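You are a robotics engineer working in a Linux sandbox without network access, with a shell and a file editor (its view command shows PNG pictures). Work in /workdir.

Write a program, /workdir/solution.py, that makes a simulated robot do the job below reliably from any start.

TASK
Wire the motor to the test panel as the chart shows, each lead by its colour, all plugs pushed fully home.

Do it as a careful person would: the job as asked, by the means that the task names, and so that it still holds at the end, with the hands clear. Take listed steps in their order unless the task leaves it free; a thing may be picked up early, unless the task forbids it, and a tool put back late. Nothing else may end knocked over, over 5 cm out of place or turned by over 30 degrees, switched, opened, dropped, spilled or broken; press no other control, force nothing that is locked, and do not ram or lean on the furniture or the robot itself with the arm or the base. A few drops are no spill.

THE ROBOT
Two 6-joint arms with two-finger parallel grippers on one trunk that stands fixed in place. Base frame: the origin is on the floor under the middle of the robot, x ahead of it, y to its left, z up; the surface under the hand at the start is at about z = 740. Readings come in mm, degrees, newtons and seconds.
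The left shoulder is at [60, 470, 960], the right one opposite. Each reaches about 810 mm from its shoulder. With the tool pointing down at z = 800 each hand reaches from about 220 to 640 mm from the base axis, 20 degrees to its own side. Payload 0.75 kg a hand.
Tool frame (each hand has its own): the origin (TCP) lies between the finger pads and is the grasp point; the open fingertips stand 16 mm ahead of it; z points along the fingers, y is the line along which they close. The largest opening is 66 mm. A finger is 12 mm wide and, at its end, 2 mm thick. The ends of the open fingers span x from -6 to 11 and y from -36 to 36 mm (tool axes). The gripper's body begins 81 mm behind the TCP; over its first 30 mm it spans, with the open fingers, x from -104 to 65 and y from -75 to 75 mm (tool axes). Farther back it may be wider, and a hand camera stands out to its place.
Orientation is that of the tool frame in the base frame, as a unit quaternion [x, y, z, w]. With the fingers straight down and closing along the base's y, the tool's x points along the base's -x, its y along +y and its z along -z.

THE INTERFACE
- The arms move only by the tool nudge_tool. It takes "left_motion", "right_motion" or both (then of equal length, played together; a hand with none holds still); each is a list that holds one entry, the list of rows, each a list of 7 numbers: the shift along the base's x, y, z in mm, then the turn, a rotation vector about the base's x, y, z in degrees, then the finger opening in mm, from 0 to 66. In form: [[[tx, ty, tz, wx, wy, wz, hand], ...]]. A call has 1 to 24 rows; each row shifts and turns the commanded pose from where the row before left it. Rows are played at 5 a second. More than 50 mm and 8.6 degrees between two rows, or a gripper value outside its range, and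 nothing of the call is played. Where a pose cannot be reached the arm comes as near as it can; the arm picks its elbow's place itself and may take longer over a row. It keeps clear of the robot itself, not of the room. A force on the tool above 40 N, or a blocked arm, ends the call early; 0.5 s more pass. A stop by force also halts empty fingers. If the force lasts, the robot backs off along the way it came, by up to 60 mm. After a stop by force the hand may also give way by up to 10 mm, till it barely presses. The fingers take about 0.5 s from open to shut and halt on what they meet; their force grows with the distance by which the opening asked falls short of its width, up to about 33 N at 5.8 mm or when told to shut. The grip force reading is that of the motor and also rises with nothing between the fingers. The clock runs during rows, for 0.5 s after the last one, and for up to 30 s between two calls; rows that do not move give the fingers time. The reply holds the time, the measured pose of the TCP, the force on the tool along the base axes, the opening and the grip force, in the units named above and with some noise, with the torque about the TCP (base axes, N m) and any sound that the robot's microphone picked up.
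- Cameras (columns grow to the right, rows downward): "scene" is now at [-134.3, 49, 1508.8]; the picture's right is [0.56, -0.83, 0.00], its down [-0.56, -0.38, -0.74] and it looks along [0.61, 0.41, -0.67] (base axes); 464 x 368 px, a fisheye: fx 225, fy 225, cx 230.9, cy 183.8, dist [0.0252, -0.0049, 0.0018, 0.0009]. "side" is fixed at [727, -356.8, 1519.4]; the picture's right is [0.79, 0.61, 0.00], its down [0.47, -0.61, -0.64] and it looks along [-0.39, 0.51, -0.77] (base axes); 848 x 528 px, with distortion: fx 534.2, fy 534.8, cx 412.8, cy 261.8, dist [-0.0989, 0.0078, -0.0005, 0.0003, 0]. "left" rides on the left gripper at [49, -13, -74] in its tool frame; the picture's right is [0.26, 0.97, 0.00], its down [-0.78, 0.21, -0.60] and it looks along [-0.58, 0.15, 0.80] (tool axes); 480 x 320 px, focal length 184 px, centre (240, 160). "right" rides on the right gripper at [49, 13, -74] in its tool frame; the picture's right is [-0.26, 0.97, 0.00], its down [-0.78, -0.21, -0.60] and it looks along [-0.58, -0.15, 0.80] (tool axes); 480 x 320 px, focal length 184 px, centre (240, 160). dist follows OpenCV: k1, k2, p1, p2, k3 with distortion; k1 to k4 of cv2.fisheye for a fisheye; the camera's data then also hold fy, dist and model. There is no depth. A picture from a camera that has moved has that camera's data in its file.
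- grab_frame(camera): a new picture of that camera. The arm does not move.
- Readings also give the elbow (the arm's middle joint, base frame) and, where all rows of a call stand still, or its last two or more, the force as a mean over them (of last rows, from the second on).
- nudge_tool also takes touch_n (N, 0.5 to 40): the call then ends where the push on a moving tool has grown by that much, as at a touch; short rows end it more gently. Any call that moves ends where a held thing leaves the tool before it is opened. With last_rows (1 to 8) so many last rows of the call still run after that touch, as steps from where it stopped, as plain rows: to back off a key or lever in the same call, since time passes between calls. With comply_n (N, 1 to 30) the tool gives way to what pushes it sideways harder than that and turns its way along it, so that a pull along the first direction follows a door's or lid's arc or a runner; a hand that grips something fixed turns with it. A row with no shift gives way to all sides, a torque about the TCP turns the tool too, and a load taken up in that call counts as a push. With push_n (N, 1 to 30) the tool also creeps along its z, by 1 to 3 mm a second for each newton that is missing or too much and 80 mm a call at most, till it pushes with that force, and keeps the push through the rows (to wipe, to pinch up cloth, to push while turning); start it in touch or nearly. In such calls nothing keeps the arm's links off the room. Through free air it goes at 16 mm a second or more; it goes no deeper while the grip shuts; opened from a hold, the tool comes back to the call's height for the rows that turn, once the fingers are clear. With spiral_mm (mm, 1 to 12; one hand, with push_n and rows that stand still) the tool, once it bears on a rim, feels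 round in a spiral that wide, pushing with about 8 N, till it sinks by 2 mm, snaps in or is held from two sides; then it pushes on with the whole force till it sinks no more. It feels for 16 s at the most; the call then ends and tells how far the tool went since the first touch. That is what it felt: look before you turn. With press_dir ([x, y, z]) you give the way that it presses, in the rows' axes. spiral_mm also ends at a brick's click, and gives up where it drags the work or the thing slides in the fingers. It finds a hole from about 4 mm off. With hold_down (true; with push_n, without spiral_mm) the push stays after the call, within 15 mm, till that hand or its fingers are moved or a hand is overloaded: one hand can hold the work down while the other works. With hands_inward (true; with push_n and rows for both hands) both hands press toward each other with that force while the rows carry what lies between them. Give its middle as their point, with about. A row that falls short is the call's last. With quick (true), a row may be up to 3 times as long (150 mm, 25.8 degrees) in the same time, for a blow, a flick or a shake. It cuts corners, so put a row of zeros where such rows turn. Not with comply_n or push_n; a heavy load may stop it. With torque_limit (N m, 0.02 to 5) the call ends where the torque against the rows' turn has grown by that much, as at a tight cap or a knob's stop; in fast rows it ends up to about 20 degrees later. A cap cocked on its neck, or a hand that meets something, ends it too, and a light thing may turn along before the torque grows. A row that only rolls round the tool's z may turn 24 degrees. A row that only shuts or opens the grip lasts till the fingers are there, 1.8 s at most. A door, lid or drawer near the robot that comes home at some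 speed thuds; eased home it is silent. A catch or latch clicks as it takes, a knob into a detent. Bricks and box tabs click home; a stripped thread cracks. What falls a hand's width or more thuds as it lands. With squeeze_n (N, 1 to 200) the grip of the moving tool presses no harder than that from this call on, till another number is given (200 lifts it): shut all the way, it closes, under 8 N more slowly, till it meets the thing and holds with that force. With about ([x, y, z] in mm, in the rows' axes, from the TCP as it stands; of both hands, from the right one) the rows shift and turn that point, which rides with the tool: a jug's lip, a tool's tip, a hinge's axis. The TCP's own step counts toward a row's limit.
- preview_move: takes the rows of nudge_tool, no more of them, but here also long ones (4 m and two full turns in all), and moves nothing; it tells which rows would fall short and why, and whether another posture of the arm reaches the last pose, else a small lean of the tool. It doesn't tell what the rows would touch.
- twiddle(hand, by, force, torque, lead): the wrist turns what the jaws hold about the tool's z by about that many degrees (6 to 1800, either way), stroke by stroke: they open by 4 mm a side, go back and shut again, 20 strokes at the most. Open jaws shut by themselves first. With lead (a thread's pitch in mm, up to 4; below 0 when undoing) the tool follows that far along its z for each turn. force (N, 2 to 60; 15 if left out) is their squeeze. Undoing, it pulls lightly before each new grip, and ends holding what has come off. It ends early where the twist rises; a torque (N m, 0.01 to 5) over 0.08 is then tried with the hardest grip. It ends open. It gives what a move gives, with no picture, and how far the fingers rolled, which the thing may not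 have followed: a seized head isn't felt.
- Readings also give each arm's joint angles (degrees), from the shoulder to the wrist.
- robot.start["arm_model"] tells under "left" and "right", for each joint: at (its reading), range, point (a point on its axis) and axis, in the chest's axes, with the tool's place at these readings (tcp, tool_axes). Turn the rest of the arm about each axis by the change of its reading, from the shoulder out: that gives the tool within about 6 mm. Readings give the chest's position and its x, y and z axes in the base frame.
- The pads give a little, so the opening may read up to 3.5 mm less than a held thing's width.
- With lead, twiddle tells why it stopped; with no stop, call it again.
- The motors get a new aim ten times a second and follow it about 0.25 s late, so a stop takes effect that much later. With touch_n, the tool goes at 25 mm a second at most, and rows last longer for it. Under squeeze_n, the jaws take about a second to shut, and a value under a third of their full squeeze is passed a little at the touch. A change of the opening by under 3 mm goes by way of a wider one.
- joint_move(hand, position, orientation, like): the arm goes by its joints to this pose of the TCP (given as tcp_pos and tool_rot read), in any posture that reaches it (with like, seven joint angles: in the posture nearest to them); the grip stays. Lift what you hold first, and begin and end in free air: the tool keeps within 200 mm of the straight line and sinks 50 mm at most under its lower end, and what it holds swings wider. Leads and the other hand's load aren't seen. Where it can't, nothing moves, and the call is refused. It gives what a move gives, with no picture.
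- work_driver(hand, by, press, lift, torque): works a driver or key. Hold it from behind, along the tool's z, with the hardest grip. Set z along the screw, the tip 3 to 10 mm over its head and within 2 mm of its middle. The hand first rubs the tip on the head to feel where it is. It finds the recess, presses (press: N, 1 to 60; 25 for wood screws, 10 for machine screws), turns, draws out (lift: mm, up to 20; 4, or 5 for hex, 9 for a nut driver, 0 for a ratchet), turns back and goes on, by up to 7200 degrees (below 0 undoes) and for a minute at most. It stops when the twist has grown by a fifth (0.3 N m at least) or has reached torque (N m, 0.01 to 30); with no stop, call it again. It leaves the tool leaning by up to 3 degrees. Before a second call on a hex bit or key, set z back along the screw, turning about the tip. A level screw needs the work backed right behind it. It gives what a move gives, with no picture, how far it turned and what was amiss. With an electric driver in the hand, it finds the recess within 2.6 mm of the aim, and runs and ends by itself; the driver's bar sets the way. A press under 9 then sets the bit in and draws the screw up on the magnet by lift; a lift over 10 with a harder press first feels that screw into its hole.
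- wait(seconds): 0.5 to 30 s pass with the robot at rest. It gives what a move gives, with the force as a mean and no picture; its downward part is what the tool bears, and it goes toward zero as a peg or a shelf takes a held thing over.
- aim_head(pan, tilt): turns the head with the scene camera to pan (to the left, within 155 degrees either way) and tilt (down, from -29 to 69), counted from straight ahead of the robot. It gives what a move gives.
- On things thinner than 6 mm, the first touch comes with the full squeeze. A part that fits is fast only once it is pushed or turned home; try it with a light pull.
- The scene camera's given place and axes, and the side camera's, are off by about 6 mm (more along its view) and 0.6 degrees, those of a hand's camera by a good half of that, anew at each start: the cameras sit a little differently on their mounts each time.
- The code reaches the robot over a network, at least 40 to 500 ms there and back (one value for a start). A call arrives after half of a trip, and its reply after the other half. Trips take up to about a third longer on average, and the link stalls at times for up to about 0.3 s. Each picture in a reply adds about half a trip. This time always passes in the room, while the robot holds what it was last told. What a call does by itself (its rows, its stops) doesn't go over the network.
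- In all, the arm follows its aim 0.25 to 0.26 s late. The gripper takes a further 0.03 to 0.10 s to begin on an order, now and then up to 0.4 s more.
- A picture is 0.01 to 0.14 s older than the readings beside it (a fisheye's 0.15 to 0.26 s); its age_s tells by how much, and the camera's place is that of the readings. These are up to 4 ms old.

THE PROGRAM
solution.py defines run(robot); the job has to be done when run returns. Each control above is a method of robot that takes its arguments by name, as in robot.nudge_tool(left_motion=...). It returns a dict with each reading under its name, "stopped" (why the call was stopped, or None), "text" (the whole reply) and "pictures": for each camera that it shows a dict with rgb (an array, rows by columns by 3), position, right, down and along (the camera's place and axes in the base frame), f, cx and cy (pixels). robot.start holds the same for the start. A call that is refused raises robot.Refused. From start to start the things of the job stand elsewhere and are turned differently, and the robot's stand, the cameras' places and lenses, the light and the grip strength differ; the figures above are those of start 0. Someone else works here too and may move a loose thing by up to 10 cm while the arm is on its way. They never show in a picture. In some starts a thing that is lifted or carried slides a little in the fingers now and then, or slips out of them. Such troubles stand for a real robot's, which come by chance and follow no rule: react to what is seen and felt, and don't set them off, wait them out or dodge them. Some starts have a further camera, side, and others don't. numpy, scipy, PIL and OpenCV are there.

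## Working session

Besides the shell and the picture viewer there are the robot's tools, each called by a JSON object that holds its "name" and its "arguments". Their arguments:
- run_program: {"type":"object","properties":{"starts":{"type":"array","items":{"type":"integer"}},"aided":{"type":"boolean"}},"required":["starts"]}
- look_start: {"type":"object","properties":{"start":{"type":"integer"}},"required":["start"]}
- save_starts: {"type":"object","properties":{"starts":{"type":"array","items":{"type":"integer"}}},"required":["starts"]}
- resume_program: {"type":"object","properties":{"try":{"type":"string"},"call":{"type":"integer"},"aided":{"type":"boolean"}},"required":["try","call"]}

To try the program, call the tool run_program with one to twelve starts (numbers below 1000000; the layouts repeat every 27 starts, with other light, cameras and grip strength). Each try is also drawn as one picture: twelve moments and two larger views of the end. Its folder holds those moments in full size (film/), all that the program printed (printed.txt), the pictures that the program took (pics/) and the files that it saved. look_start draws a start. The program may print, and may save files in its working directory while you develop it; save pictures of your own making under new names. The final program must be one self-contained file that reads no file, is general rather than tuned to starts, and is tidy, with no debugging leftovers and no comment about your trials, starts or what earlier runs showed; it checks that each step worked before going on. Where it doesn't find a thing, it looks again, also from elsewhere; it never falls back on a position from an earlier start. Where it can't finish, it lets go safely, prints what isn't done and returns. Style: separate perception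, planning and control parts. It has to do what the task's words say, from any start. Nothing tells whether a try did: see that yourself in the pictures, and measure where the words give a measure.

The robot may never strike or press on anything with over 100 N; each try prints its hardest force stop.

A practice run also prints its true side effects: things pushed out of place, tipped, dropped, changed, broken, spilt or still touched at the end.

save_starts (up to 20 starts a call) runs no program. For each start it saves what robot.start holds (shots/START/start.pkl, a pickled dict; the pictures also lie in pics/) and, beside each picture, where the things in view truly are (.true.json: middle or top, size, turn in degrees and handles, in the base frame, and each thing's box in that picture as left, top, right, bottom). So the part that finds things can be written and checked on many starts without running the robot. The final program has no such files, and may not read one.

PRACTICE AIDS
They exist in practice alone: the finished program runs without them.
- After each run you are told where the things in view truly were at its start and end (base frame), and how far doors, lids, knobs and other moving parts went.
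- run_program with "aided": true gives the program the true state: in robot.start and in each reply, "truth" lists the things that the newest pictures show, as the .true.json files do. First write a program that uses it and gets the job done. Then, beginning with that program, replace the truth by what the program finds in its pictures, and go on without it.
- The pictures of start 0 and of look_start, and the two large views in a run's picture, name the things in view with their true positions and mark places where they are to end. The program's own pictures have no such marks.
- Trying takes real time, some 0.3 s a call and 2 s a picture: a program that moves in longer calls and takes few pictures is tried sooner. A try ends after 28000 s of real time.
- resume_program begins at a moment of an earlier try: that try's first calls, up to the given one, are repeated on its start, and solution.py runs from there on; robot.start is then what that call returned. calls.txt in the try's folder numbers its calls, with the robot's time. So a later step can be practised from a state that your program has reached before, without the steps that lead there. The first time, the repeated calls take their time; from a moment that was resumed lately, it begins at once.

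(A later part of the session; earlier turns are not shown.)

```bash
cd /workdir && cat src/22_hand* src/24_units*
```

```text
# ======================================================================================
# Perception: the hand's own fingers
# ======================================================================================

# A finger in tool axes, y counted outward from its pad.
FINGER_BACK = (8.4, 2.05, 16.0), (16.65, 20.0, -25.0)
FINGER_EDGE = (-1.3, 0.0, 16.0), (-25.3, 6.7, -50.0)
FINGER_BLADE = [(8.4, 0, 16), (8.4, 2, 16), (-1.3, 0, 16), (19.7, 26.6, -40), (19.7, 5, -40), (-26, 6.7, -52)]
FINGER_ROOT = [(x, y, z) for x, z in ((16, -32), (23, -39), (27.5, -46), (27, -52), (20, -70), (-26, -52), (-24, -70))
               for y in (5.5, 27)]
MOUNT_SPREAD = np.diag(np.square([3.5, 3.5, 3.5, 0.3, 0.3, 0.3]))


def on_finger(points, side, width):
    return (np.array(points, float) + [0, width / 2, 0]) * [1, side, 1]


def nominal_mount(hand):
    """The hand's camera in tool axes."""
    along = unit(np.array([-0.5763, 0.1524 * SIDE[hand], 0.8029]))
    right = unit(np.cross(along, UP))
    return Pose(np.array([48.5, -12.9 * SIDE[hand], -74.05]), np.array([right, np.cross(along, right), along]).T)


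def fit_mount(hand, views):
    """Where the camera truly sits on the hand, from the outline of the fingers in views of one opening."""
    image, width = np.mean([view.grey for view in views], axis=0), np.mean([view.width for view in views])
    outlines = [straight_edge(*on_finger(line, side, width), bright, 3.0)[1:last]
                for side in (1, -1)
                for line, bright, last in ((FINGER_BACK, (1, side, 1), 11), (FINGER_EDGE, (0, -side, 0), 22))]
    edges, nominal = sum(outlines[1:], outlines[0]), nominal_mount(hand)
    fits = [align_camera(views[0], image, edges, nominal, MOUNT_SPREAD, (12, 8, 4, 2, 1.5, 1.5), nominal.shifted(by))
            for by in grid([-4, 0, 4], [-3, 0, 3], [-3, 3])]
    return max(fits, key=lambda fit: fit[1].sum())[0]


class HandErrors:
    """How far a hand and its camera truly are from where the robot reads them."""

    # The offsets of the six joints, the shift of the shoulder, and the turn of the camera about the fingertips.
    SPREAD = np.array([1.0, 0.4, 0.6, 2.5, 1.5, 3.0, 1.2, 1.5, 2.0, 0.25, 0.25, 0.25])

    def __init__(self, hand):
        self.kinematics, self.values, self.fitted_mount = KINEMATICS[hand], np.zeros(12), nominal_mount(hand)

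    def true_pose(self, reading, change=0.0):
        values = self.values + change
        return self.kinematics.pose(self.kinematics.joints(reading) + values[:6]).shifted(values[6:9])

    def reading_of(self, pose):
        return self.kinematics.pose(self.kinematics.joints(pose.shifted(-self.values[6:9])) - self.values[:6])

    def mount(self, change=0.0):
        return self.fitted_mount.turned(turn((self.values + change)[9:]), np.zeros(3))


class HandView(View):
    """A view from a hand; once it is placed, tool and camera are where they are believed to truly be."""

    def __init__(self, picture, hand, width):
        super().__init__(picture)
        self.hand, self.width, self.maps = hand, width, {}
        self.mount = nominal_mount(hand)
        self.tool = self.reading = self.camera.carry(self.mount.inverse())
        self.fingers = None

    def place(self, errors):
        self.tool, self.mount = errors.true_pose(self.reading), errors.mount()
        self.camera, fingers = self.tool.carry(self.mount), np.zeros(self.grey.shape, np.uint8)
        for part, side in itertools.product((FINGER_BLADE, FINGER_ROOT), (1, -1)):
            fill_hull(fingers, self.project(on_finger(part, side, self.width), self.mount))
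        self.fingers = cv2.dilate(fingers, np.ones((3, 3), np.uint8)) > 0

    def masked(self, image):
        image = image.astype(np.float32)
        image[self.fingers] = np.nan
        return image

    def cover(self, points):
        """The pixels that a convex body covers, even where it reaches behind the camera."""
        between = np.concatenate([np.linspace(a, b, 25) for a, b in itertools.combinations(points, 2)])
        between, mask = between[self.camera.to_local(between)[:, 2] > 10], np.zeros(self.grey.shape, np.uint8)
        if len(between):
            fill_hull(mask, self.project(between))
        return mask > 0


# ======================================================================================
# Perception: the panel and the motor
# ======================================================================================

def search_unit(view, thing):
    """Finds a unit in a wide view by its pale deck, dark front and coloured part: (score, pose)."""
    red, green, blue = np.log(view.rgb + 8).transpose(2, 0, 1)
    level = np.log(view.grey + 8)
    if thing.name == "panel":
        tint, mark = soft_step((red + green) / 2 - blue, 0.7, 0.5), grid([58, 82], [-30, 0, 30], [0])
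    else:
        tint, mark = soft_step(red - green, 0.5, 0.4), grid([52, 70], [-15, 0, 15], [40])
    half = thing.length / 2
    front, rear, high, low = (grid([DECK_FRONT + x], np.linspace(8 - half, half - 8, 12), [z])
                              for x, z in ((9, 0), (thing.depth - 12, 0), (0, -10), (0, -24)))
    inner, outer = (grid([-12, 12], [step - half, half - step], [0]) for step in (7, -7))

    def score(places, yaw):
        def read(points, image=level):
            return np.nan_to_num(sample(image, view.project(places[:, None] + points @ about_z(yaw).T)))

        def contrast(pale, dark, least):
            return soft_step(read(pale) - read(dark), least, 2 * least).mean(axis=1)
        return (contrast(front, high, 0.7) + contrast(rear, high, 0.7) + contrast(front, low, 0.7)
                + contrast(inner, outer, 0.2) + 2 * read(mark, tint).mean(axis=1)) / 6

    def best(places, yaws):
        scores = np.array([score(places, yaw) for yaw in yaws])
        i, j = np.unravel_index(scores.argmax(), scores.shape)
        return scores[i, j], places[j], yaws[i]

    places = grid(np.arange(300, 800, 8), np.arange(-600, 600, 8), [DECK_Z])
    near_tint = cv2.dilate(tint, np.ones((15, 15), np.uint8))
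    places = places[sample(near_tint, view.project(places + mark.mean(axis=0))) > 0.5]
    if not len(places):
        return 0.0, None
    _, place, yaw = best(places, np.arange(-42, 43, 3 if thing.name == "panel" else 6))
    found, place, yaw = best(place + grid(np.arange(-8, 9, 2), np.arange(-10, 11, 2), [0]), yaw + np.arange(-5, 5.1, 0.5))
    return found, Pose(place, about_z(yaw))


def unit_edges(thing, eye, free):
    """The outlines of a unit that can show from an eye point: the deck's, and the rings of the free sockets."""
    (front, right, floor), (rear, left, _) = thing.deck
    edges = (straight_edge((front, left, 0), (front, right, 0), (1, 0, 0), 5)
             + straight_edge((rear, left, 0), (rear, right, 0), (-1, 0, 0), 12)
             + straight_edge((front, left, 0), (rear, left, 0), (0, -1, 0), 6)
             + straight_edge((front, right, 0), (rear, right, 0), (0, 1, 0), 6))
    if thing.name == "panel" and thing.pose.to_local(eye)[0] < front - 25:
        edges += straight_edge((front, left, floor), (front, right, floor), (-1, 0, 0), 12)
    rings = [round_edge(np.array([0.0, y, RING_HEIGHT]), RING_RADIUS, 20) for name, y in thing.sockets.items() if name in free]
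    return sum(rings, edges).placed(thing.pose), len(edges.points)


def ring_candidates(view, thing):
    """Places on the deck's level, near the row of sockets, that look like a dark ring on a pale face."""
    xs, ys = np.arange(-45.0, 46), np.arange(-thing.length / 2 - 25, thing.length / 2 + 26)
    places = thing.pose.to_world(grid(xs, ys, [RING_HEIGHT])).reshape(len(xs), len(ys), 3)
    flat = sample(view.masked(np.log(view.rgb[..., 0] + 20)), view.project(places))
    radius = np.hypot(*np.mgrid[-11:12, -11:12])
    dark, pale = (radius > 3.5) & (radius < 5.8), (radius > 7.5) & (radius < 10.5)
    seen = cv2.filter2D(np.isfinite(flat).astype(np.float32), -1, dark / dark.sum()) > 0.99
    flat = np.nan_to_num(flat, nan=5.0)
    inside, outside = (cv2.filter2D(flat, -1, part / part.sum()) for part in (dark, pale))
    uneven = cv2.filter2D(flat ** 2, -1, dark / dark.sum()) - inside ** 2
    score = seen * (outside - inside) / (np.sqrt(np.maximum(uneven, 0)) + 0.15)
    rows, columns = np.nonzero((score >= cv2.dilate(score, np.ones((13, 13)))) & (score > 0.7))
    return places[rows, columns][np.argsort(-score[rows, columns])[:6]]


@dataclass
class UnitFit:
    camera: Pose              # where the camera truly is, if the unit stands where it is thought to
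    spread: np.ndarray
    rings: dict               # socket: how much of its ring shows, from 0 to 1
    support: float            # the number of edge points that agree
    in_view: int              # and of those that might

    @property
    def good(self):
        return self.support > max(36, 0.4 * self.in_view) and max(self.rings.values(), default=1) > 0.4


def fit_unit(view, thing, free, spread):
    """Lines the model of a unit up with a hand's view of it; None where too little of it is in view."""
    edges, straight = unit_edges(thing, view.camera.at, free)
    image, names = view.masked(view.rgb[..., 0]), [name for name in thing.sockets if name in free]
    in_view = np.isfinite(sample(image, view.project(edges.points))).sum()
    if in_view < 36:
        return None
    starts = [np.zeros(3)]
    for place, name in itertools.product(ring_candidates(view, thing), names):
        by = thing.socket(name) - place
        if by @ np.linalg.solve(spread[:3, :3], by) < 36 and min(np.linalg.norm(by - old) for old in starts) > 2:
            starts.append(by)

    def merit(fit):
        strayed = view.camera.step_to(fit[0])
        return fit[1].sum() + fit[1][straight:].sum() - strayed @ np.linalg.solve(spread, strayed) / 2

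    schedules = (12, 8, 5, 3, 2, 1.5, 1.5), (5, 5, 5, 3, 3, 2, 1.5, 1.5), (2.5, 2, 2, 1.5, 1.5)
    camera, agreement, left = max((align_camera(view, image, edges, view.camera, spread, reaches, view.camera.shifted(by))
                                   for by in starts for reaches in schedules), key=merit)
    shown = np.isfinite(sample(image, view.project(edges.points, camera)))
    rings = {name: agrees.mean() for name, agrees, seen
             in zip(names, agreement[straight:].reshape(-1, 20), shown[straight:].reshape(-1, 20)) if seen.mean() > 0.7}
    return UnitFit(camera, left, rings, agreement.sum(), shown.sum())


class Calibration:
    """A Kalman filter over where the units stand and over the errors of both hands."""

    SLOTS = {"panel": slice(0, 3), "motor": slice(3, 6), "left": slice(6, 18), "right": slice(18, 30)}
    PLAY = np.array([0.15, 0.15, 0.18, 0.4, 0.3, 0.4])        # of each joint, anew in each view

    def __init__(self):
        self.errors = {hand: HandErrors(hand) for hand in SIDE}
        self.covariance = np.diag(np.concatenate([np.ones(6), HandErrors.SPREAD, HandErrors.SPREAD]) ** 2)

    def doubt(self, thing, shift, twist):
        slot = self.SLOTS[thing.name]
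        self.covariance[slot, slot] += np.diag(np.square([shift, shift, twist]))

    def observe(self, view, thing, free):
        """Fits a unit in a view; a good fit improves the filter and places the view exactly."""
        errors = self.errors[view.hand]
        view.place(errors)
        by_error = np.array([view.camera.step_to(errors.true_pose(view.reading, nudge).carry(errors.mount(nudge))) * 10
                             for nudge in np.eye(12) / 10]).T
        effect = np.zeros((6, len(self.covariance)))
        effect[:, self.SLOTS[view.hand]] = by_error
        effect[:, self.SLOTS[thing.name]] = -np.array(
            [*np.eye(6)[:2], [*np.radians(np.cross(UP, view.camera.at - thing.pose.at)), *UP]]).T
        noise = by_error[:, :6] * self.PLAY ** 2 @ by_error[:, :6].T + np.diag(np.square([0.5, 0.5, 0.5, 0.1, 0.1, 0.1]))
        for wider in (1, 12):
            spread = effect @ self.covariance @ effect.T + wider * noise
            fit = fit_unit(view, thing, free, spread)
            if not fit or fit.good:
                break
        if fit and fit.good:
            gain = self.covariance @ effect.T @ np.linalg.inv(spread)
            change = gain @ view.camera.step_to(fit.camera)
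            self.covariance -= gain @ (spread - fit.spread) @ gain.T
            errors.values += change[self.SLOTS[view.hand]]
            relative = thing.pose.inverse().carry(fit.camera)
            x, y, yaw = change[self.SLOTS[thing.name]]
            thing.pose = Pose(thing.pose.at + [x, y, 0], about_z(yaw) @ thing.pose.axes)
            view.camera, view.mount = thing.pose.carry(relative), errors.mount()
            view.tool = view.camera.carry(view.mount.inverse())
        return fit
```

```bash
cd /workdir && cat src/26_plugs* src/28_bench*
```

```text
# ======================================================================================
# Perception: the plugs
# ======================================================================================

@dataclass
class Plug:
    tip: np.ndarray
    axis: np.ndarray          # the way the pin points
    score: float = 0.0
    crowding: float = 0.0

    def at(self, back):
        return self.tip - np.multiply.outer(back, self.axis)

    @property
    def middle(self):
        return self.at(BODY_MIDDLE)

    def placed(self, pose):
        return Plug(pose.to_world(self.tip), pose.axes @ self.axis, self.score)


def probes(*rows):
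    """Points on a plug's outline as (back from the tip, sideways, bulge of the body's round front)."""
    points = np.array([(back, side * out) for backs, outs in rows for back in backs for out in outs
                       for side in ((1, -1) if out else (1,))], float)
    bulge = np.sqrt(np.maximum(BODY_RADIUS ** 2 - points[:, 1] ** 2, 0)) * (np.abs(points[:, 0] - PIN_LENGTH) < 5)
    return np.column_stack([points, bulge])


ON_BODY = probes(((19.3, 22, 27, 33, 39, 44), (0, 4.7)), ((49, 54, 59), (0,)))
OFF_BODY = probes(((20, 28, 36, 44), (7.4,)), ((24, 40), (9.5,)), ((16.6, 13.5), (4.5,)), ((51, 56), (5.5,)))
ON_PIN = probes(((1.5, 4, 8, 12), (0,)), ((4, 10), (1.1,)))
OFF_PIN = probes(((3, 9), (3.4,)), ((-1.2, -3, -6), (0,)))
PROBES = [ON_BODY, OFF_BODY, ON_PIN, OFF_PIN]


def mat_colour(views, panel):
    """The logarithm of the colour that the mat in front of the panel has for a camera."""
    points = panel.pose.to_world(grid(np.arange(-220, -60, 12), np.arange(-440, 240, 12), [-DECK_HEIGHT]))
    seen = np.concatenate([sample(view.masked(view.rgb), view.project(points)) for view in views])
    return np.nanmedian(np.log(seen + 8), axis=0)


def colour_maps(view, mat):
    """For each lead's colour, and for brass, how much each pixel looks like it, from 0 to 1."""
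    red, green, blue = (np.log(cv2.GaussianBlur(view.rgb, (0, 0), 0.6) + 8) - mat).transpose(2, 0, 1)
    warm, cool = red - green, blue - green
    maps = {
        "red": soft_step(warm + 0.3 * cool, 0.55, 0.5),
        "yellow": soft_step(-cool, 0.55, 0.45) * soft_step(warm, 0.0, 0.2) * soft_step(-warm, -0.7, 0.2),
        "blue": soft_step(0.8 * cool - 0.6 * warm, 0.42, 0.35) * soft_step(cool, 0.2, 0.2),
        "green": soft_step(-0.9 * warm - 0.45 * cool, 0.4, 0.4) * soft_step(-cool, 0.05, 0.15),
        "brass": soft_step(np.minimum(2 * warm, -cool), 0.27, 0.3) * soft_step(-warm, -0.8, 0.3),
    }
    darkness = -np.maximum(np.maximum(red, green), blue)
    maps["black"] = (soft_step(darkness / 0.55 + np.minimum(warm + cool, 0.25) / 0.16, 1.7, 1.4)
                     * soft_step(-np.hypot(warm - 0.1, cool - 0.08), -0.33, 0.15))
    return {name: view.masked(image) for name, image in maps.items()}


def plug_scores(view, colour, tips, axes, pin_share=0.35):
    """How well plugs so placed match a view, 1 at best, and the share of each that is in view."""
    sight = unit(tips - axes * BODY_MIDDLE - view.camera.at)
    sideways, facing = unit(np.cross(axes, sight)), np.abs(np.sum(axes * sight, axis=1, keepdims=True))
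    back, out, bulge = np.concatenate(PROBES).T
    back = back - bulge * facing / np.sqrt(1.01 - facing ** 2)
    pixels = view.project(tips[:, None] - axes[:, None] * back[..., None] + sideways[:, None] * out[:, None])
    groups = np.split(pixels, np.cumsum([len(group) for group in PROBES])[:-1], axis=1)
    values = [sample(view.maps[name], group) for name, group in zip((colour, colour, "brass", "brass"), groups)]
    on_body, off_body, on_pin, off_pin = (np.nan_to_num(value, nan=0.2).mean(axis=1) for value in values)
    seen = (1 - pin_share) * np.isfinite(values[0]).mean(axis=1) + pin_share * np.isfinite(values[2]).mean(axis=1)
    return (1 - pin_share) * (on_body - off_body) + pin_share * (on_pin - off_pin), seen


def joint_scores(views, colour, tips, axes):
    """The match over several views, where the nearer count more and what is hidden counts little."""
    total = weight = shown = 0.0
    for view in views:
        score, seen = plug_scores(view, colour, tips, axes)
        nearness = 1 / np.linalg.norm(tips.mean(axis=0) - view.camera.at)
        total, weight, shown = total + nearness * score, weight + nearness * seen, np.maximum(shown, seen)
    return total / (weight + 1e-9) * (0.5 + 0.5 * shown) * np.minimum(2 * shown, 1)


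def optimise(score, spread, rounds=7, count=160):
    """The cross-entropy method, from zero: the parameters that score best, and their score."""
    random, mean, covariance = np.random.default_rng(0), np.zeros(len(spread)), np.diag(np.square(spread))
    for _ in range(rounds):
        trials = random.multivariate_normal(mean, covariance, count)
        elite = trials[np.argsort(-score(trials))[:count // 8]]
        covariance = 0.85 * (elite - mean).T @ (elite - mean) / len(elite) + 0.15 * covariance
        mean = elite.mean(axis=0)
    return mean, score(mean[None])[0]


def refine_plug(views, colour, plug, bench):
    """The best pose near a rough one; a plug is taken to lie flat unless the views clearly say otherwise."""
    side = unit(np.cross(plug.axis + [1e-3, 0, 0], UP))
    frame = np.array([side, np.cross(side, plug.axis)])

    def free(trials):
        axes = unit(plug.axis + trials[:, 3:] @ frame)
        return plug.middle + trials[:, :3] + axes * BODY_MIDDLE, axes

    def flat(trials):
        axes = unit(np.cross(UP, side) + trials[:, 2:] * side)
        return rest + trials * [1, 1, 0] + axes * BODY_MIDDLE, axes

    def best(model, spread):
        def score(trials):
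            tips, axes = model(trials)
            return joint_scores(views, colour, tips, axes) - bench.implausibility(tips, axes)
        found, value = optimise(score, spread, rounds=3 + len(spread))
        return Plug(*(part[0] for part in model(found[None])), value)

    eye, level = views[-1].camera.at, bench.ground(plug.middle) + BODY_RADIUS
    rest = eye + (plug.middle - eye) * (level - eye[2]) / min(plug.middle[2] - eye[2], -1.0)
    lying, raised = best(flat, [3, 3, 0.15]), best(free, [3, 3, 6, 0.15, 0.25])
    return raised if raised.score > lying.score + 0.04 else lying


def thick_spots(view, colour, bench):
    """The pixels where a colour is about as thick as a plug's body, not as thin as its lead."""
    mask = (np.nan_to_num(view.maps[colour]) > 0.45).astype(np.uint8)
    thickness = cv2.GaussianBlur(cv2.distanceTransform(mask, cv2.DIST_L2, 5), (0, 0), 1.0)
    rows, columns = np.nonzero((thickness >= cv2.dilate(thickness, np.ones((9, 9)))) & (thickness > 1.4))
    pixels = np.column_stack([columns, rows])
    places = view.on_level(pixels, TABLE_Z + BODY_RADIUS)
    ratio = thickness[rows, columns] * view.camera.to_local(places)[:, 2] / view.focal / BODY_RADIUS
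    return pixels[(ratio > 0.52) & (ratio < 2.5) & (bench.within(places) | bench.within(view.on_level(pixels, DECK_Z + 30)))]


DIRECTIONS = np.array([(about_z(heading) @ about_y(dip))[:, 0] for dip, step in ((0, 12), (-25, 18), (25, 15), (50, 20), (75, 45))
                       for heading in range(0, 360, step)])


def rough_plugs(views, colour, bench, lying=False):
    """For each thick spot, the best of a coarse set of plugs that lie flat there, and of those that don't."""
    rough, rises, directions = [], (6, 16, 27, 38, 49, 62, 76, 92)[:1 if lying else None], DIRECTIONS[:30 if lying else None]
    for view in views:
        for pixel in thick_spots(view, colour, bench)[:60]:
            middles = np.array([view.on_level(pixel, TABLE_Z + rise) for rise in rises])
            axes = np.tile(directions, (len(middles), 1))
            tips = middles.repeat(len(directions), axis=0) + axes * BODY_MIDDLE
            if lying or plug_scores(view, colour, tips[::5], axes[::5])[0].max() > 0.25:
                scores = joint_scores(views, colour, tips, axes) - bench.implausibility(tips, axes)
                rough += [Plug(tips[best], axes[best], scores[best]) for best in {scores.argmax(), scores[:30].argmax()}]
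    return sorted((plug for plug in rough if plug.score > 0.2), key=lambda plug: -plug.score)


def distinct(plugs, apart):
    """The best of each cluster of plugs, the surest first."""
    kept = []
    for plug in sorted(plugs, key=lambda plug: -plug.score):
        if all(np.linalg.norm(plug.middle - other.middle) > apart for other in kept):
            kept.append(plug)
    return kept


def find_plugs(views, colour, bench):
    """The loose plugs of a colour in views of one moment, the surest first."""
    refined = [refine_plug(views, colour, plug, bench) for plug in rough_plugs(views, colour, bench)[:10]]
    found = distinct([plug for plug in refined if plug.score > (0.52 if colour == "black" else 0.44)], 11)
    for plug in found:
        plug.crowding = crowding(views, colour, plug)
    return found


def fit_hold(view, colour, hold, doubt):
    """A held plug in tool axes, from a view and from how it was thought to sit; doubt scales the search."""
    across = np.cross(hold.axis, [0.0, 1.0, 0.0])
    spread = np.array([3.0 * doubt, 1.0 * doubt, 0.3, 0.04 * doubt, 0.015])

    def model(trials):
        axes = unit(hold.axis + trials[:, 3:4] * across + trials[:, 4:] * [0, 1, 0] - [0, hold.axis[1], 0])
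        middles = hold.middle * [1, 0, 1] + trials[:, :3] @ np.array([hold.axis, across, [0, 1, 0]])
        return middles + axes * BODY_MIDDLE, axes

    def match(trials):
        tips, axes = model(trials)
        score, seen = plug_scores(view, colour, view.tool.to_world(tips), axes @ view.tool.axes.T, pin_share=0.55)
        return score / (0.3 + 0.7 * seen)

    found, _ = optimise(lambda trials: match(trials) - 0.012 * np.log1p((trials / spread) ** 2).sum(axis=1), 1.5 * spread, 9)
    return Plug(*(part[0] for part in model(found[None])), match(found[None])[0])


def crowding(views, colour, plug):
    """How much of the room that the fingers need round a plug is taken by leads, from 0 to 1."""
    side = unit(np.cross(plug.axis + [1e-3, 0, 0], UP))
    along = plug.at(np.arange(22.0, 50, 4))
    beside = np.concatenate([along + side * out - UP * 3 for out in (-13, -10, 10, 13)])
    shares = [max(np.nan_to_num(sample(view.maps[name], view.project(points))).mean()
                  for name in CHART for points in ((beside,) if name == colour else (beside, along)))
              for view in views]
    return float(np.mean(shares))


# ======================================================================================
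# Perception: what is known of the bench
# ======================================================================================

def box_distance(points, box):
    """How far points lie outside a box; below 0 inside it."""
    outside = np.maximum(np.array(box[0]) - points, points - np.array(box[1]))
    return np.linalg.norm(np.maximum(outside, 0), axis=-1) + np.minimum(outside.max(axis=-1), 0)


def corners(box):
    return grid(*zip(*box))


class Bench:
    """The two units, the plugs that sit in them, and where the loose plugs were last seen."""

    def __init__(self):
        self.panel, self.motor = make_panel(), make_motor()
        self.units = [self.panel, self.motor]
        self.seated = {}                                  # socket: colour
        self.loose = {colour: [] for colour in CHART}
        self.cells = grid(np.arange(190, 700, 4), np.arange(-560, 620, 4), [TABLE_Z + 3])
        self.covered = np.zeros(len(self.cells))          # how much of a lead each cell of the table last showed

    def unit_of(self, name):
        return self.panel if name in self.panel.sockets else self.motor

    def nearest_unit(self, point):
        return min(self.units, key=lambda thing: box_distance(thing.pose.to_local(point), thing.deck))

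    def socket(self, name):
        return self.unit_of(name).socket(name)

    def home(self, name):
        """A plug pushed fully into a socket."""
        return Plug(self.socket(name) - UP * PIN_LENGTH, -UP)

    @property
    def free_sockets(self):
        return [name for thing in self.units for name in thing.sockets if name not in self.seated]

    def within(self, points):
        """Whether points are over the part of the bench where a lead can be."""
        local = self.panel.pose.to_local(points)
        return (points[..., 0] > 150) & (local[..., 0] < 135) & (np.abs(local[..., 1] + 110) < 520)

    def ground(self, points):
        """The height of the table or deck under points."""
        height = np.full(points.shape[:-1], TABLE_Z)
        for thing in self.units:
            height[box_distance(thing.pose.to_local(points) * [1, 1, 0], thing.deck) <= 0] = DECK_Z
        return height

    def implausibility(self, tips, axes):
        """A cost for plugs that sink into the bench, and a small one for those that touch nothing."""
        backs, radii = np.array([0, PIN_LENGTH, BODY_END]), np.array([PIN_RADIUS, BODY_RADIUS, BODY_RADIUS])
        points = tips[:, None] - axes[:, None] * backs[:, None]
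        gap = (points[..., 2] - self.ground(points) - radii * np.sqrt(1.001 - axes[:, 2:] ** 2)).min(axis=1)
        return 0.03 * np.maximum(-gap - 2, 0) + 0.004 * np.clip(gap - 3, 0, 10)

    def read_colours(self, view, mat):
        """Gives a view its colour maps, blanked where a known thing has a lead's colour."""
        view.maps = colour_maps(view, mat)
        known = [(self.panel.pose.to_world(corners(PANEL_LABEL)), ("yellow", "brass")),
                 (self.motor.pose.to_world(corners(self.motor.parts[1])), ("red", "brass", "black")),
                 (self.panel.pose.to_world(corners(self.panel.parts[0])), ("black",))]
        known += [(round_edge(self.socket(name), 7.5, 8).points, ("black",)) for name in self.free_sockets]
        known += [(self.socket(name) + corners(((-6, -6, 0), (6, 6, 36))), (colour,)) for name, colour in self.seated.items()]
        for thing in self.units:
            box, eye = corners(thing.deck), thing.pose.to_local(view.camera.at)
            for axis, end in itertools.product((0, 1), (0, 1)):
                if (eye[axis] > thing.deck[end][axis]) == end:
                    known.append((thing.pose.to_world(box[box[:, axis] == thing.deck[end][axis]]), ("black",)))
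        for points, names in known:
            covered = view.cover(points)
            for name in names:
                view.maps[name][covered] = np.nan

    def note_leads(self, view):
        leads = np.fmax.reduce([view.maps[colour] for colour in CHART])
        seen = sample(leads, view.project(self.cells))
        steep = unit(self.cells - view.camera.at)[:, 2] < -0.7
        self.covered = np.where(np.isfinite(seen) & steep, seen, self.covered)

    def clutter(self, point, radius):
        """The share of the table round a point that leads were last seen to cover."""
        near = np.abs(self.cells[:, :2] - point[:2]).max(axis=1) < radius
        return self.covered[near].mean() if near.any() else 1.0
```

```bash
cd /workdir && cat src/30_planning* src/40_arm*
```

```text
# ======================================================================================
# Planning
# ======================================================================================

ROBOT_SLAB = (-400, -700, 770), (180, 700, 837)
CHART_ROOM = (140, -600, -45), (400, 300, 235)          # in the panel's frame
FINGER_TIP = np.array([(8.4, 0, 16), (8.4, 2, 16), (-1.3, 0, 16), (-1.3, 2, 16)])
FINGER_HULL = np.array([(12, 10, -2), (-8, 10, -2), (16.6, 20, -25), (-16, 20, -25), (16.6, 4, -25), (-16, 4, -25),
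                        (27.5, 27, -46), (27.5, 5, -46), (-26, 27, -52), (-26, 7, -52), (0, 27, -45),
                        (20, 27, -70), (-24, 27, -70)])
HAND_HULL = np.concatenate([grid([-28, 0, 28], np.linspace(-75, 75, 9), [-81, -108]),
                            grid([48], [-36, -12, 12, 36], [-72]), grid([65], [-36, -12, 12, 36], [-85, -110]),
                            *(grid([x], [-21, 0, 21], [z]) for x, z in ((-55, -88), (-80, -90), (-104, -96), (-114, -117))),
                            grid([-35, 35], [-35, 35], [-140, -175])])
CRUISE_Z = 925.0
GRIP_PLACE = 28.0             # the fingertips hold a plug no nearer to its tip than this
PARKED = {hand: Pose(np.array([330.0, 520.0 * side, 1000.0]), leaning(180, 0)) for hand, side in SIDE.items()}

# The short leads go first and the outermost sockets last, so that no lead lies across an empty socket.
WIRING_ORDER = [("red", CHART["red"]), ("red", CHART["red"]), ("green", CHART["green"]), ("green", CHART["green"]),
                ("blue", ("LAMP OUT",)), ("black", ("ROTOR OUT",)), ("yellow", ("LAMP IN",)),
                ("black", ("SUPPLY NEUTRAL",)), ("yellow", ("AMMETER OUT",)), ("blue", ("FIELD IN",))]


def room_round(bench, points):
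    """How far points are from the nearest hard thing other than the table."""
    distances = [box_distance(points, ROBOT_SLAB), box_distance(bench.panel.pose.to_local(points), CHART_ROOM)]
    for thing in bench.units:
        local = thing.pose.to_local(points)
        distances += [box_distance(local, box) for box in (thing.deck, *thing.parts)]
    distances += [box_distance(points - bench.socket(name), ((-7, -7, 0), (7, 7, 42))) for name in bench.seated]
    return np.min(distances, axis=0)


def hand_points(tool, opening):
    """Points on the fingertips, the rest of the fingers, and the gripper's body."""
    tips, fingers = (np.concatenate([on_finger(part, side, opening) for side in (1, -1)]) for part in (FINGER_TIP, FINGER_HULL))
    return [tool.to_world(part) for part in (tips, fingers, HAND_HULL)]


def clearance(bench, hand, tool, opening):
    """The room left round the hand beyond its margins; only the fingertips may touch the table."""
    parts = hand_points(tool, opening) + [KINEMATICS[hand].forearm(tool)]
    points, margins = np.concatenate(parts), np.repeat([1.0, 1.5, 7.0, 42.0], [len(part) for part in parts])
    over_table = points[:, 2] - TABLE_Z + np.where(margins > 2, 0, 12)
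    return (np.minimum(room_round(bench, points), over_table) - margins).min()


def snagging(bench, points):
    """How deep points reach into the room where the leads arch over the seated plugs."""
    return max([0.0] + [-box_distance(points - bench.socket(name), ((-40, -32, 0), (25, 32, 95))).min() for name in bench.seated])


def strain(bench, hand, tool, opening):
    """What a pose costs for being near a joint's limit or near things; infinite where it can't be taken."""
    leeway = KINEMATICS[hand].leeway(tool)
    room = clearance(bench, hand, tool, opening) if leeway > 4 else -1
    if room < 0:
        return np.inf
    return (max(0, 14 - leeway) / 6 + max(0, 5 - room) / 4
            + snagging(bench, np.concatenate(hand_points(tool, opening))) / 25)


def wrist_travel(hand, start, goal):
    return np.abs(KINEMATICS[hand].joints(goal) - KINEMATICS[hand].joints(start))[3:].max()


def cheapest(options, extra):
    """Of (cost, option) pairs the one that costs least once extra(option), which is never negative, is added."""
    best = np.inf, None
    for cost, option in sorted(options, key=lambda pair: pair[0]):
        if cost >= best[0]:
            break
        total = cost + extra(option)
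        if total < best[0]:
            best = total, option
    return best


def plan_route(bench, hand, start, goal, opening, lowest=CRUISE_Z):
    """Poses to pass on the way to a goal: up, across at a height where the way is clear, and down."""
    kinematics = KINEMATICS[hand]

    def route(height, back):
        ends = [end.shifted(UP * max(0, height - end.at[2]) - [back, 0, 0]) for end in (start, goal)]
        for index, end in enumerate(ends):
            inward = unit((kinematics.shoulder - end.at) * [1, 1, 0])
            while kinematics.joints(ends[index])[2] < 28:
                ends[index] = ends[index].shifted(inward * 5)
        return ends + [goal]

    def trouble(option):
        poses = kinematics.path(*route(*option)[:2], step=25)
        room = min(clearance(bench, hand, pose, opening) for pose in poses)
        points = np.concatenate([part for pose in poses[:-1] or poses for part in hand_points(pose, opening)])
        return 5 * max(0, 12 - room) + snagging(bench, points - UP * 15) / 8

    options = [(rise / 50 + back / 30, (lowest + rise, back)) for rise in (0, 40, 80, 130) for back in (0, 70)]
    return route(*cheapest(options, trouble)[1])


def plan_look(bench, hand, start, target, eye, headings=range(0, 360, 30)):
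    """A pose whose camera, from about target + eye, sees the target just over the fingertips: (cost, pose)."""
    mount, inward = nominal_mount(hand), unit((KINEMATICS[hand].shoulder - target) * [1, 1, 0])
    ray, options = mount.axes @ unit(np.array([0.0, -0.36, 1.0])), []
    for heading, nearer in itertools.product(headings, (0, 70, 140)):
        place, upright = eye + inward * nearer, leaning(heading, 18)
        axes = swing(upright @ ray, unit(-place)) @ upright
        tool = Pose(target + place - axes @ mount.at, axes)
        options.append((nearer / 50 + wrist_travel(hand, start, tool) / 150, tool))
    return cheapest(options, lambda tool: strain(bench, hand, tool, 66))


@dataclass
class Grasp:
    hand: str
    plug: Plug
    tool: Pose
    hold: Plug                # the plug in tool axes, once the fingers have shut
    opening: float
    onward: np.ndarray        # the way the hand comes in
    style: tuple              # slant, roll and skew
    grounded: bool            # whether the fingertips then stand on what the plug lies on
    direct: bool = False      # whether the plug can go from this grasp into its socket


def make_hold(slant, depth=BODY_RADIUS):
    """A plug at slant degrees to the fingers, whose tips reach depth beyond its axis."""
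    axis = about_y(slant)[:, 2]
    through = -about_y(slant)[:, 0]
    return Plug(axis * ((FINGER_TIP @ axis).max() + GRIP_PLACE) + through * ((FINGER_TIP @ through).max() - depth), axis)


def make_grasp(bench, hand, plug, style, opening):
    """The fingers slant towards the pin, roll about the plug, and may come askew, turning it as they shut."""
    slant, roll, skew = style
    axis = about_z(skew) @ plug.axis
    level = unit(np.cross(axis, UP)) if abs(axis[2]) < 0.97 else unit(np.cross(axis, [-1.0, 0.0, 0.0]))
    closing = turn(axis * roll) @ level
    axes = np.array([np.cross(closing, axis), closing, axis]).T @ about_y(-slant)
    for depth in np.arange(7.0, 1.4, -0.5):
        hold = make_hold(slant, depth)
        tool = Pose(plug.middle - axes @ hold.middle, axes)
        tips = hand_points(tool, 10)[0]
        if tips[:, 2].min() > bench.ground(plug.middle) + 0.45:
            onward = unit(-UP + closing * closing[2] + axes[:, 2] * abs(axis[2]) * 1.5)
            return Grasp(hand, plug, tool, hold, opening, onward, style, depth < 6)
    return None


def grasp_strain(bench, grasp):
    cost = strain(bench, grasp.hand, grasp.tool, grasp.opening)
    for back in (25, 65):
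        if cost < np.inf:
            cost = max(cost, strain(bench, grasp.hand, grasp.tool.shifted(-grasp.onward * back), grasp.opening))
    return cost


def plan_grasp(bench, plug, socket, hands=tuple(SIDE), shunned=()):
    """The best grasp of a plug that is bound for a socket: (cost, grasp)."""
    options, lying = [], plug.middle[2] - bench.ground(plug.middle) < BODY_RADIUS + 5
    rolls = (0, 12, -12, 22, -22, 30, -30) if lying else range(-90, 91, 15)
    for hand in hands:
        inserting = plan_insertion(bench, hand, make_hold(50), socket)[0]
        for style in itertools.product((42, 50, 56, 62, 75, 90, 105, 120), rolls, (0, 12, -12, 24, -24) if lying else (0,)):
            slant, roll, skew = style
            direct = slant < 65 and inserting < np.inf
            cost = abs(slant - 50) / 7 + inserting if direct else 7 + abs(slant - 80) / 40
            cost += (roll / (17 if lying else 70)) ** 2 + (skew / 18) ** 2 + 2 * shunned.count((hand, style))
            options += [(cost, (hand, style, 24.0, direct)), (cost + 0.7, (hand, style, 18.0, direct))]

    def grasp_of(option):
        grasp = make_grasp(bench, option[0], plug, option[1], option[2])
        if grasp:
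            grasp.direct = option[3]
        return grasp

    def extra(option):
        grasp = grasp_of(option)
        return grasp_strain(bench, grasp) if grasp else np.inf

    cost, option = cheapest(options, extra)
    return cost, option and grasp_of(option)


def choose_plug(bench, plugs, sockets, shunned=()):
    """Which plug goes to which socket, and by which grasp; the lead's other plug should be dragged little."""
    best = np.inf, None
    for plug, socket in itertools.product(plugs, sockets):
        cost, grasp = plan_grasp(bench, plug, socket, shunned=shunned)
        cost = cost / 3 + 4 * plug.crowding + 6 * max(0, 0.65 - plug.score)
        for other in plugs:
            if other is not plug:
                cost += np.linalg.norm((other.at(110.0) - bench.socket(socket))[:2]) / 50
                cost += max(0, 70 - room_round(bench, other.middle)) / 15
        if cost < best[0]:
            best = cost, (plug, socket, grasp)
    return best[1]


def upright_pose(hold, tip, heading):
    """The tool that stands a held plug on its tip, with the camera's side towards heading."""
    axes = leaning(heading, -np.degrees(np.arctan2(hold.axis[0], hold.axis[2])))
    axes = swing(axes @ hold.axis, -UP) @ axes
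    return Pose(tip - axes @ hold.tip, axes)


def plan_insertion(bench, hand, hold, socket, start=None):
    """The heading from which a hand best puts a held plug into a socket: (cost, heading)."""
    square, tip = heading_of(-bench.unit_of(socket).pose.axes[:, 0]), bench.home(socket).tip

    def extra(heading):
        tool = upright_pose(hold, tip, heading)
        cost = max(strain(bench, hand, tool, 22), strain(bench, hand, tool.shifted(UP * 45), 12))
        if start is not None:
            cost += angle_between(start.axes[:, 1], tool.axes[:, 1]) / 60
        return cost + max(0, 25 - KINEMATICS[hand].joints(tool)[4]) / 12

    return cheapest([((aside / 50) ** 2, square + aside) for aside in range(-70, 71, 10)], extra)


def plan_put_down(bench, hand, start, hold, colour, socket):
    """The pose that lays a held plug on a clear part of the table, from where it can go into its socket."""
    held, goal, front = hold.placed(start), bench.socket(socket), bench.panel.pose.at[0]
    anchors = [bench.socket(name) for name in CHART[colour] if name in bench.seated]
    inserters = [other for other in SIDE if plan_insertion(bench, other, make_hold(50), socket)[1] is not None]
    options = []
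    for middle in grid(np.arange(max(265, front - 240), front - 50, 20), np.arange(-440, 560, 25), [TABLE_Z + BODY_RADIUS]):
        cost = np.linalg.norm((middle - held.middle)[:2]) / 120 + np.linalg.norm((middle - goal)[:2]) / 250
        for anchor in anchors:
            slack = max(125, *(np.linalg.norm((place - anchor)[:2]) for place in (held.middle, goal)))
            cost += max(0, np.linalg.norm((middle - anchor)[:2]) - slack) / 8
        if cost < 6:
            cost += 25 * bench.clutter(middle, 26)
            options += [(cost + abs(twist) / 80, (middle, heading_of(held.axis) + twist)) for twist in range(-160, 161, 20)]

    def laid(option):
        axis = about_z(option[1])[:, 0]
        axes = leaning(option[1], 90 - np.degrees(np.arctan2(hold.axis[0], hold.axis[2])))
        return Plug(option[0] + axis * BODY_MIDDLE, axis), Pose(option[0] - axes @ hold.middle, axes)

    def extra(option):
        plug, tool = laid(option)
        cost = strain(bench, hand, tool, 26)
        if cost == np.inf or room_round(bench, plug.tip) < 15:
            return np.inf
        return cost + min([np.inf] + [np.mean([min(6, grasp_strain(bench, make_grasp(bench, other, plug, (50, 0, skew), 26)))
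                                               for skew in (-15, 0, 15)]) for other in inserters])

    option = cheapest(options, extra)[1]
    return option and laid(option)[1]


# ======================================================================================
# Control: one arm
# ======================================================================================

# In degrees for each joint: how far friction makes it trail its command, and a swing that frees it.
FRICTION = np.array([0.17, 1.1, 0.44, 0.25, 0.28, 0.27])
FREEING_SWING = np.array([1.3, 3.8, 2.6, 2.0, 2.0, 2.0])
SWING_PARTS = (1, 1, 0.55, 0.28, 0.12, 0.04, 0)


class Arm:
    """Moves one hand.  Its poses are true ones: the errors of the readings are allowed for."""

    def __init__(self, robot, hand, errors):
        self.robot, self.hand, self.errors = robot, hand, errors
        self.kinematics = KINEMATICS[hand]
        self._read(robot.start)
        self.sent, self.opening = self.reading, float(np.clip(self.width, 0, 66))
        self.way = np.ones(6)
        self.sounds = []

    def _read(self, reply):
        self.reading = Pose(np.array(reply[self.hand + "_tcp_pos"], float),
                            Rotation.from_quat(reply[self.hand + "_tool_rot"]).as_matrix())
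        self.force = np.array(reply[self.hand + "_force"], float)
        self.width = reply[self.hand + "_width"]

    @property
    def pose(self):
        return self.errors.true_pose(self.reading)

    @property
    def command(self):
        """Where the hand was last told to be, which the soft joints only roughly follow."""
        return self.errors.true_pose(self.sent)

    def picture(self):
        view = HandView(self.robot.grab_frame(camera=self.hand)["pictures"][self.hand], self.hand, self.width)
        self.reading = view.reading
        return view

    def play(self, poses, opening=None, **options):
        """Commands the poses one after the other, five a second; false if the move was stopped."""
        self.opening = self.opening if opening is None else float(opening)
        poses, rows = [self.errors.reading_of(pose) for pose in poses], []
        for before, after in zip([self.sent] + poses, poses):
            step = before.step_to(after)
            count = int(max(np.linalg.norm(step[:3]) / 49.5, np.linalg.norm(step[3:]) / 8.5)) + 1
            rows += [[*map(float, step / count), self.opening]] * count
        while rows:
            reply = self.robot.nudge_tool(**{self.hand + "_motion": [rows[:24]]}, **options)
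            self._read(reply)
            self.sounds += re.findall("snap|pop", str(reply.get("heard")))
            if reply["stopped"] or any("out of reach" in key for key in reply):
                self.sent = self.reading
                return False
            for row in rows[:24]:
                self.sent = Pose(self.sent.at + row[:3], turn(row[3:6]) @ self.sent.axes)
            rows = rows[24:]
        return True

    def shift(self, by, step=25.0, **options):
        start, count = self.command, int(np.linalg.norm(by) / step + 0.999) or 1
        return self.play([start.shifted(by * part) for part in np.arange(1, count + 1) / count], **options)

    def grip(self, opening):
        return self.play([self.command], opening)

    def travel(self, goals, step=45.0, **options):
        poses = [self.command]
        for goal in goals:
            if np.abs(poses[-1].step_to(goal)).max() > 0.5:
                poses += self.kinematics.path(poses[-1], goal, step)
        return self.play(poses[1:] or poses, **options)

    def arrive(self, goal, onward, **options):
        """Brings the hand itself to the goal, each joint turning the way it has to go on along onward.

        What it then misses the goal by is put down to the command, so that the next arrival is closer.
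        """
        joints = self.kinematics.joints(goal)
        self.way = np.where(self.kinematics.joints(goal.shifted(onward)) >= joints - 1e-4, 1.0, -1.0)
        swings = [self.kinematics.pose(joints + self.way * (FRICTION - FREEING_SWING * part)) for part in SWING_PARTS]
        if not self.play(self.kinematics.path(self.command, swings[0], 30) + swings[1:], **options):
            return False
        missed = self.errors.reading_of(goal).step_to(self.reading)
        note('   arrive', missed)  # dev
        self.sent = Pose(self.sent.at + np.clip(missed[:3], -8, 8), turn(np.clip(missed[3:], -2, 2)) @ self.sent.axes)
        return True

    def trim(self, point, target, onward, tolerance):
        """After arrive, brings a point of the tool onto the line that runs along onward through the target.

        Where a joint has gone too far the arm swings back and comes again, so that its friction stays as it was.
        """
        for gain in (0.9, 0.7, 0.5):
            pose = self.pose
            miss, joints = target - pose.to_world(point), self.kinematics.joints(pose)
            if np.linalg.norm(miss - onward * (miss @ onward)) < tolerance:
                break
            miss = gain * (miss - onward * np.clip(miss @ onward, -2, 0))
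            errors = [self.kinematics.joints_with_wrist(pose.at + miss + onward * ahead, joints[3:]) - joints
                      for ahead in (0, -1.5, 1.5)]
            error = min(errors, key=lambda turns: (turns * self.way < -0.05).any())
            aim, overshot = self.kinematics.joints(self.command) + error, (error * self.way < -0.05).any()
            back = self.way * FREEING_SWING * [1, 1, 1, 0, 0, 0]
            poses = [aim - back * part for part in SWING_PARTS] if overshot else [aim - error / 2, aim]
            if not self.play([self.kinematics.pose(joints) for joints in poses]):
                break
            note('   trim was', miss / gain, 'now', target - self.pose.to_world(point), overshot)  # dev

    def feel_along(self, way, distance, beyond):
        """After arrive, goes on by about a distance, and by up to beyond more, till the hand meets something.

        Gives how far it went, or None if it met nothing.
        """
        start, told = self.pose.at, 0.0
        for goal in np.arange(distance - 1, distance + beyond + 1, 2.5):
            free = self.shift(way * (goal - told), step=5)
            told, went = goal, (self.pose.at - start) @ way
            note('   feel %.1f of %.1f: behind %.1f' % (told, distance, told - went), self.force)  # dev
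            if told - went > 2.2 or not free:
                return went
        return None

    def relax(self):
        """Takes the command back to where the hand is, so that it presses no more."""
        return self.play([self.pose])
```

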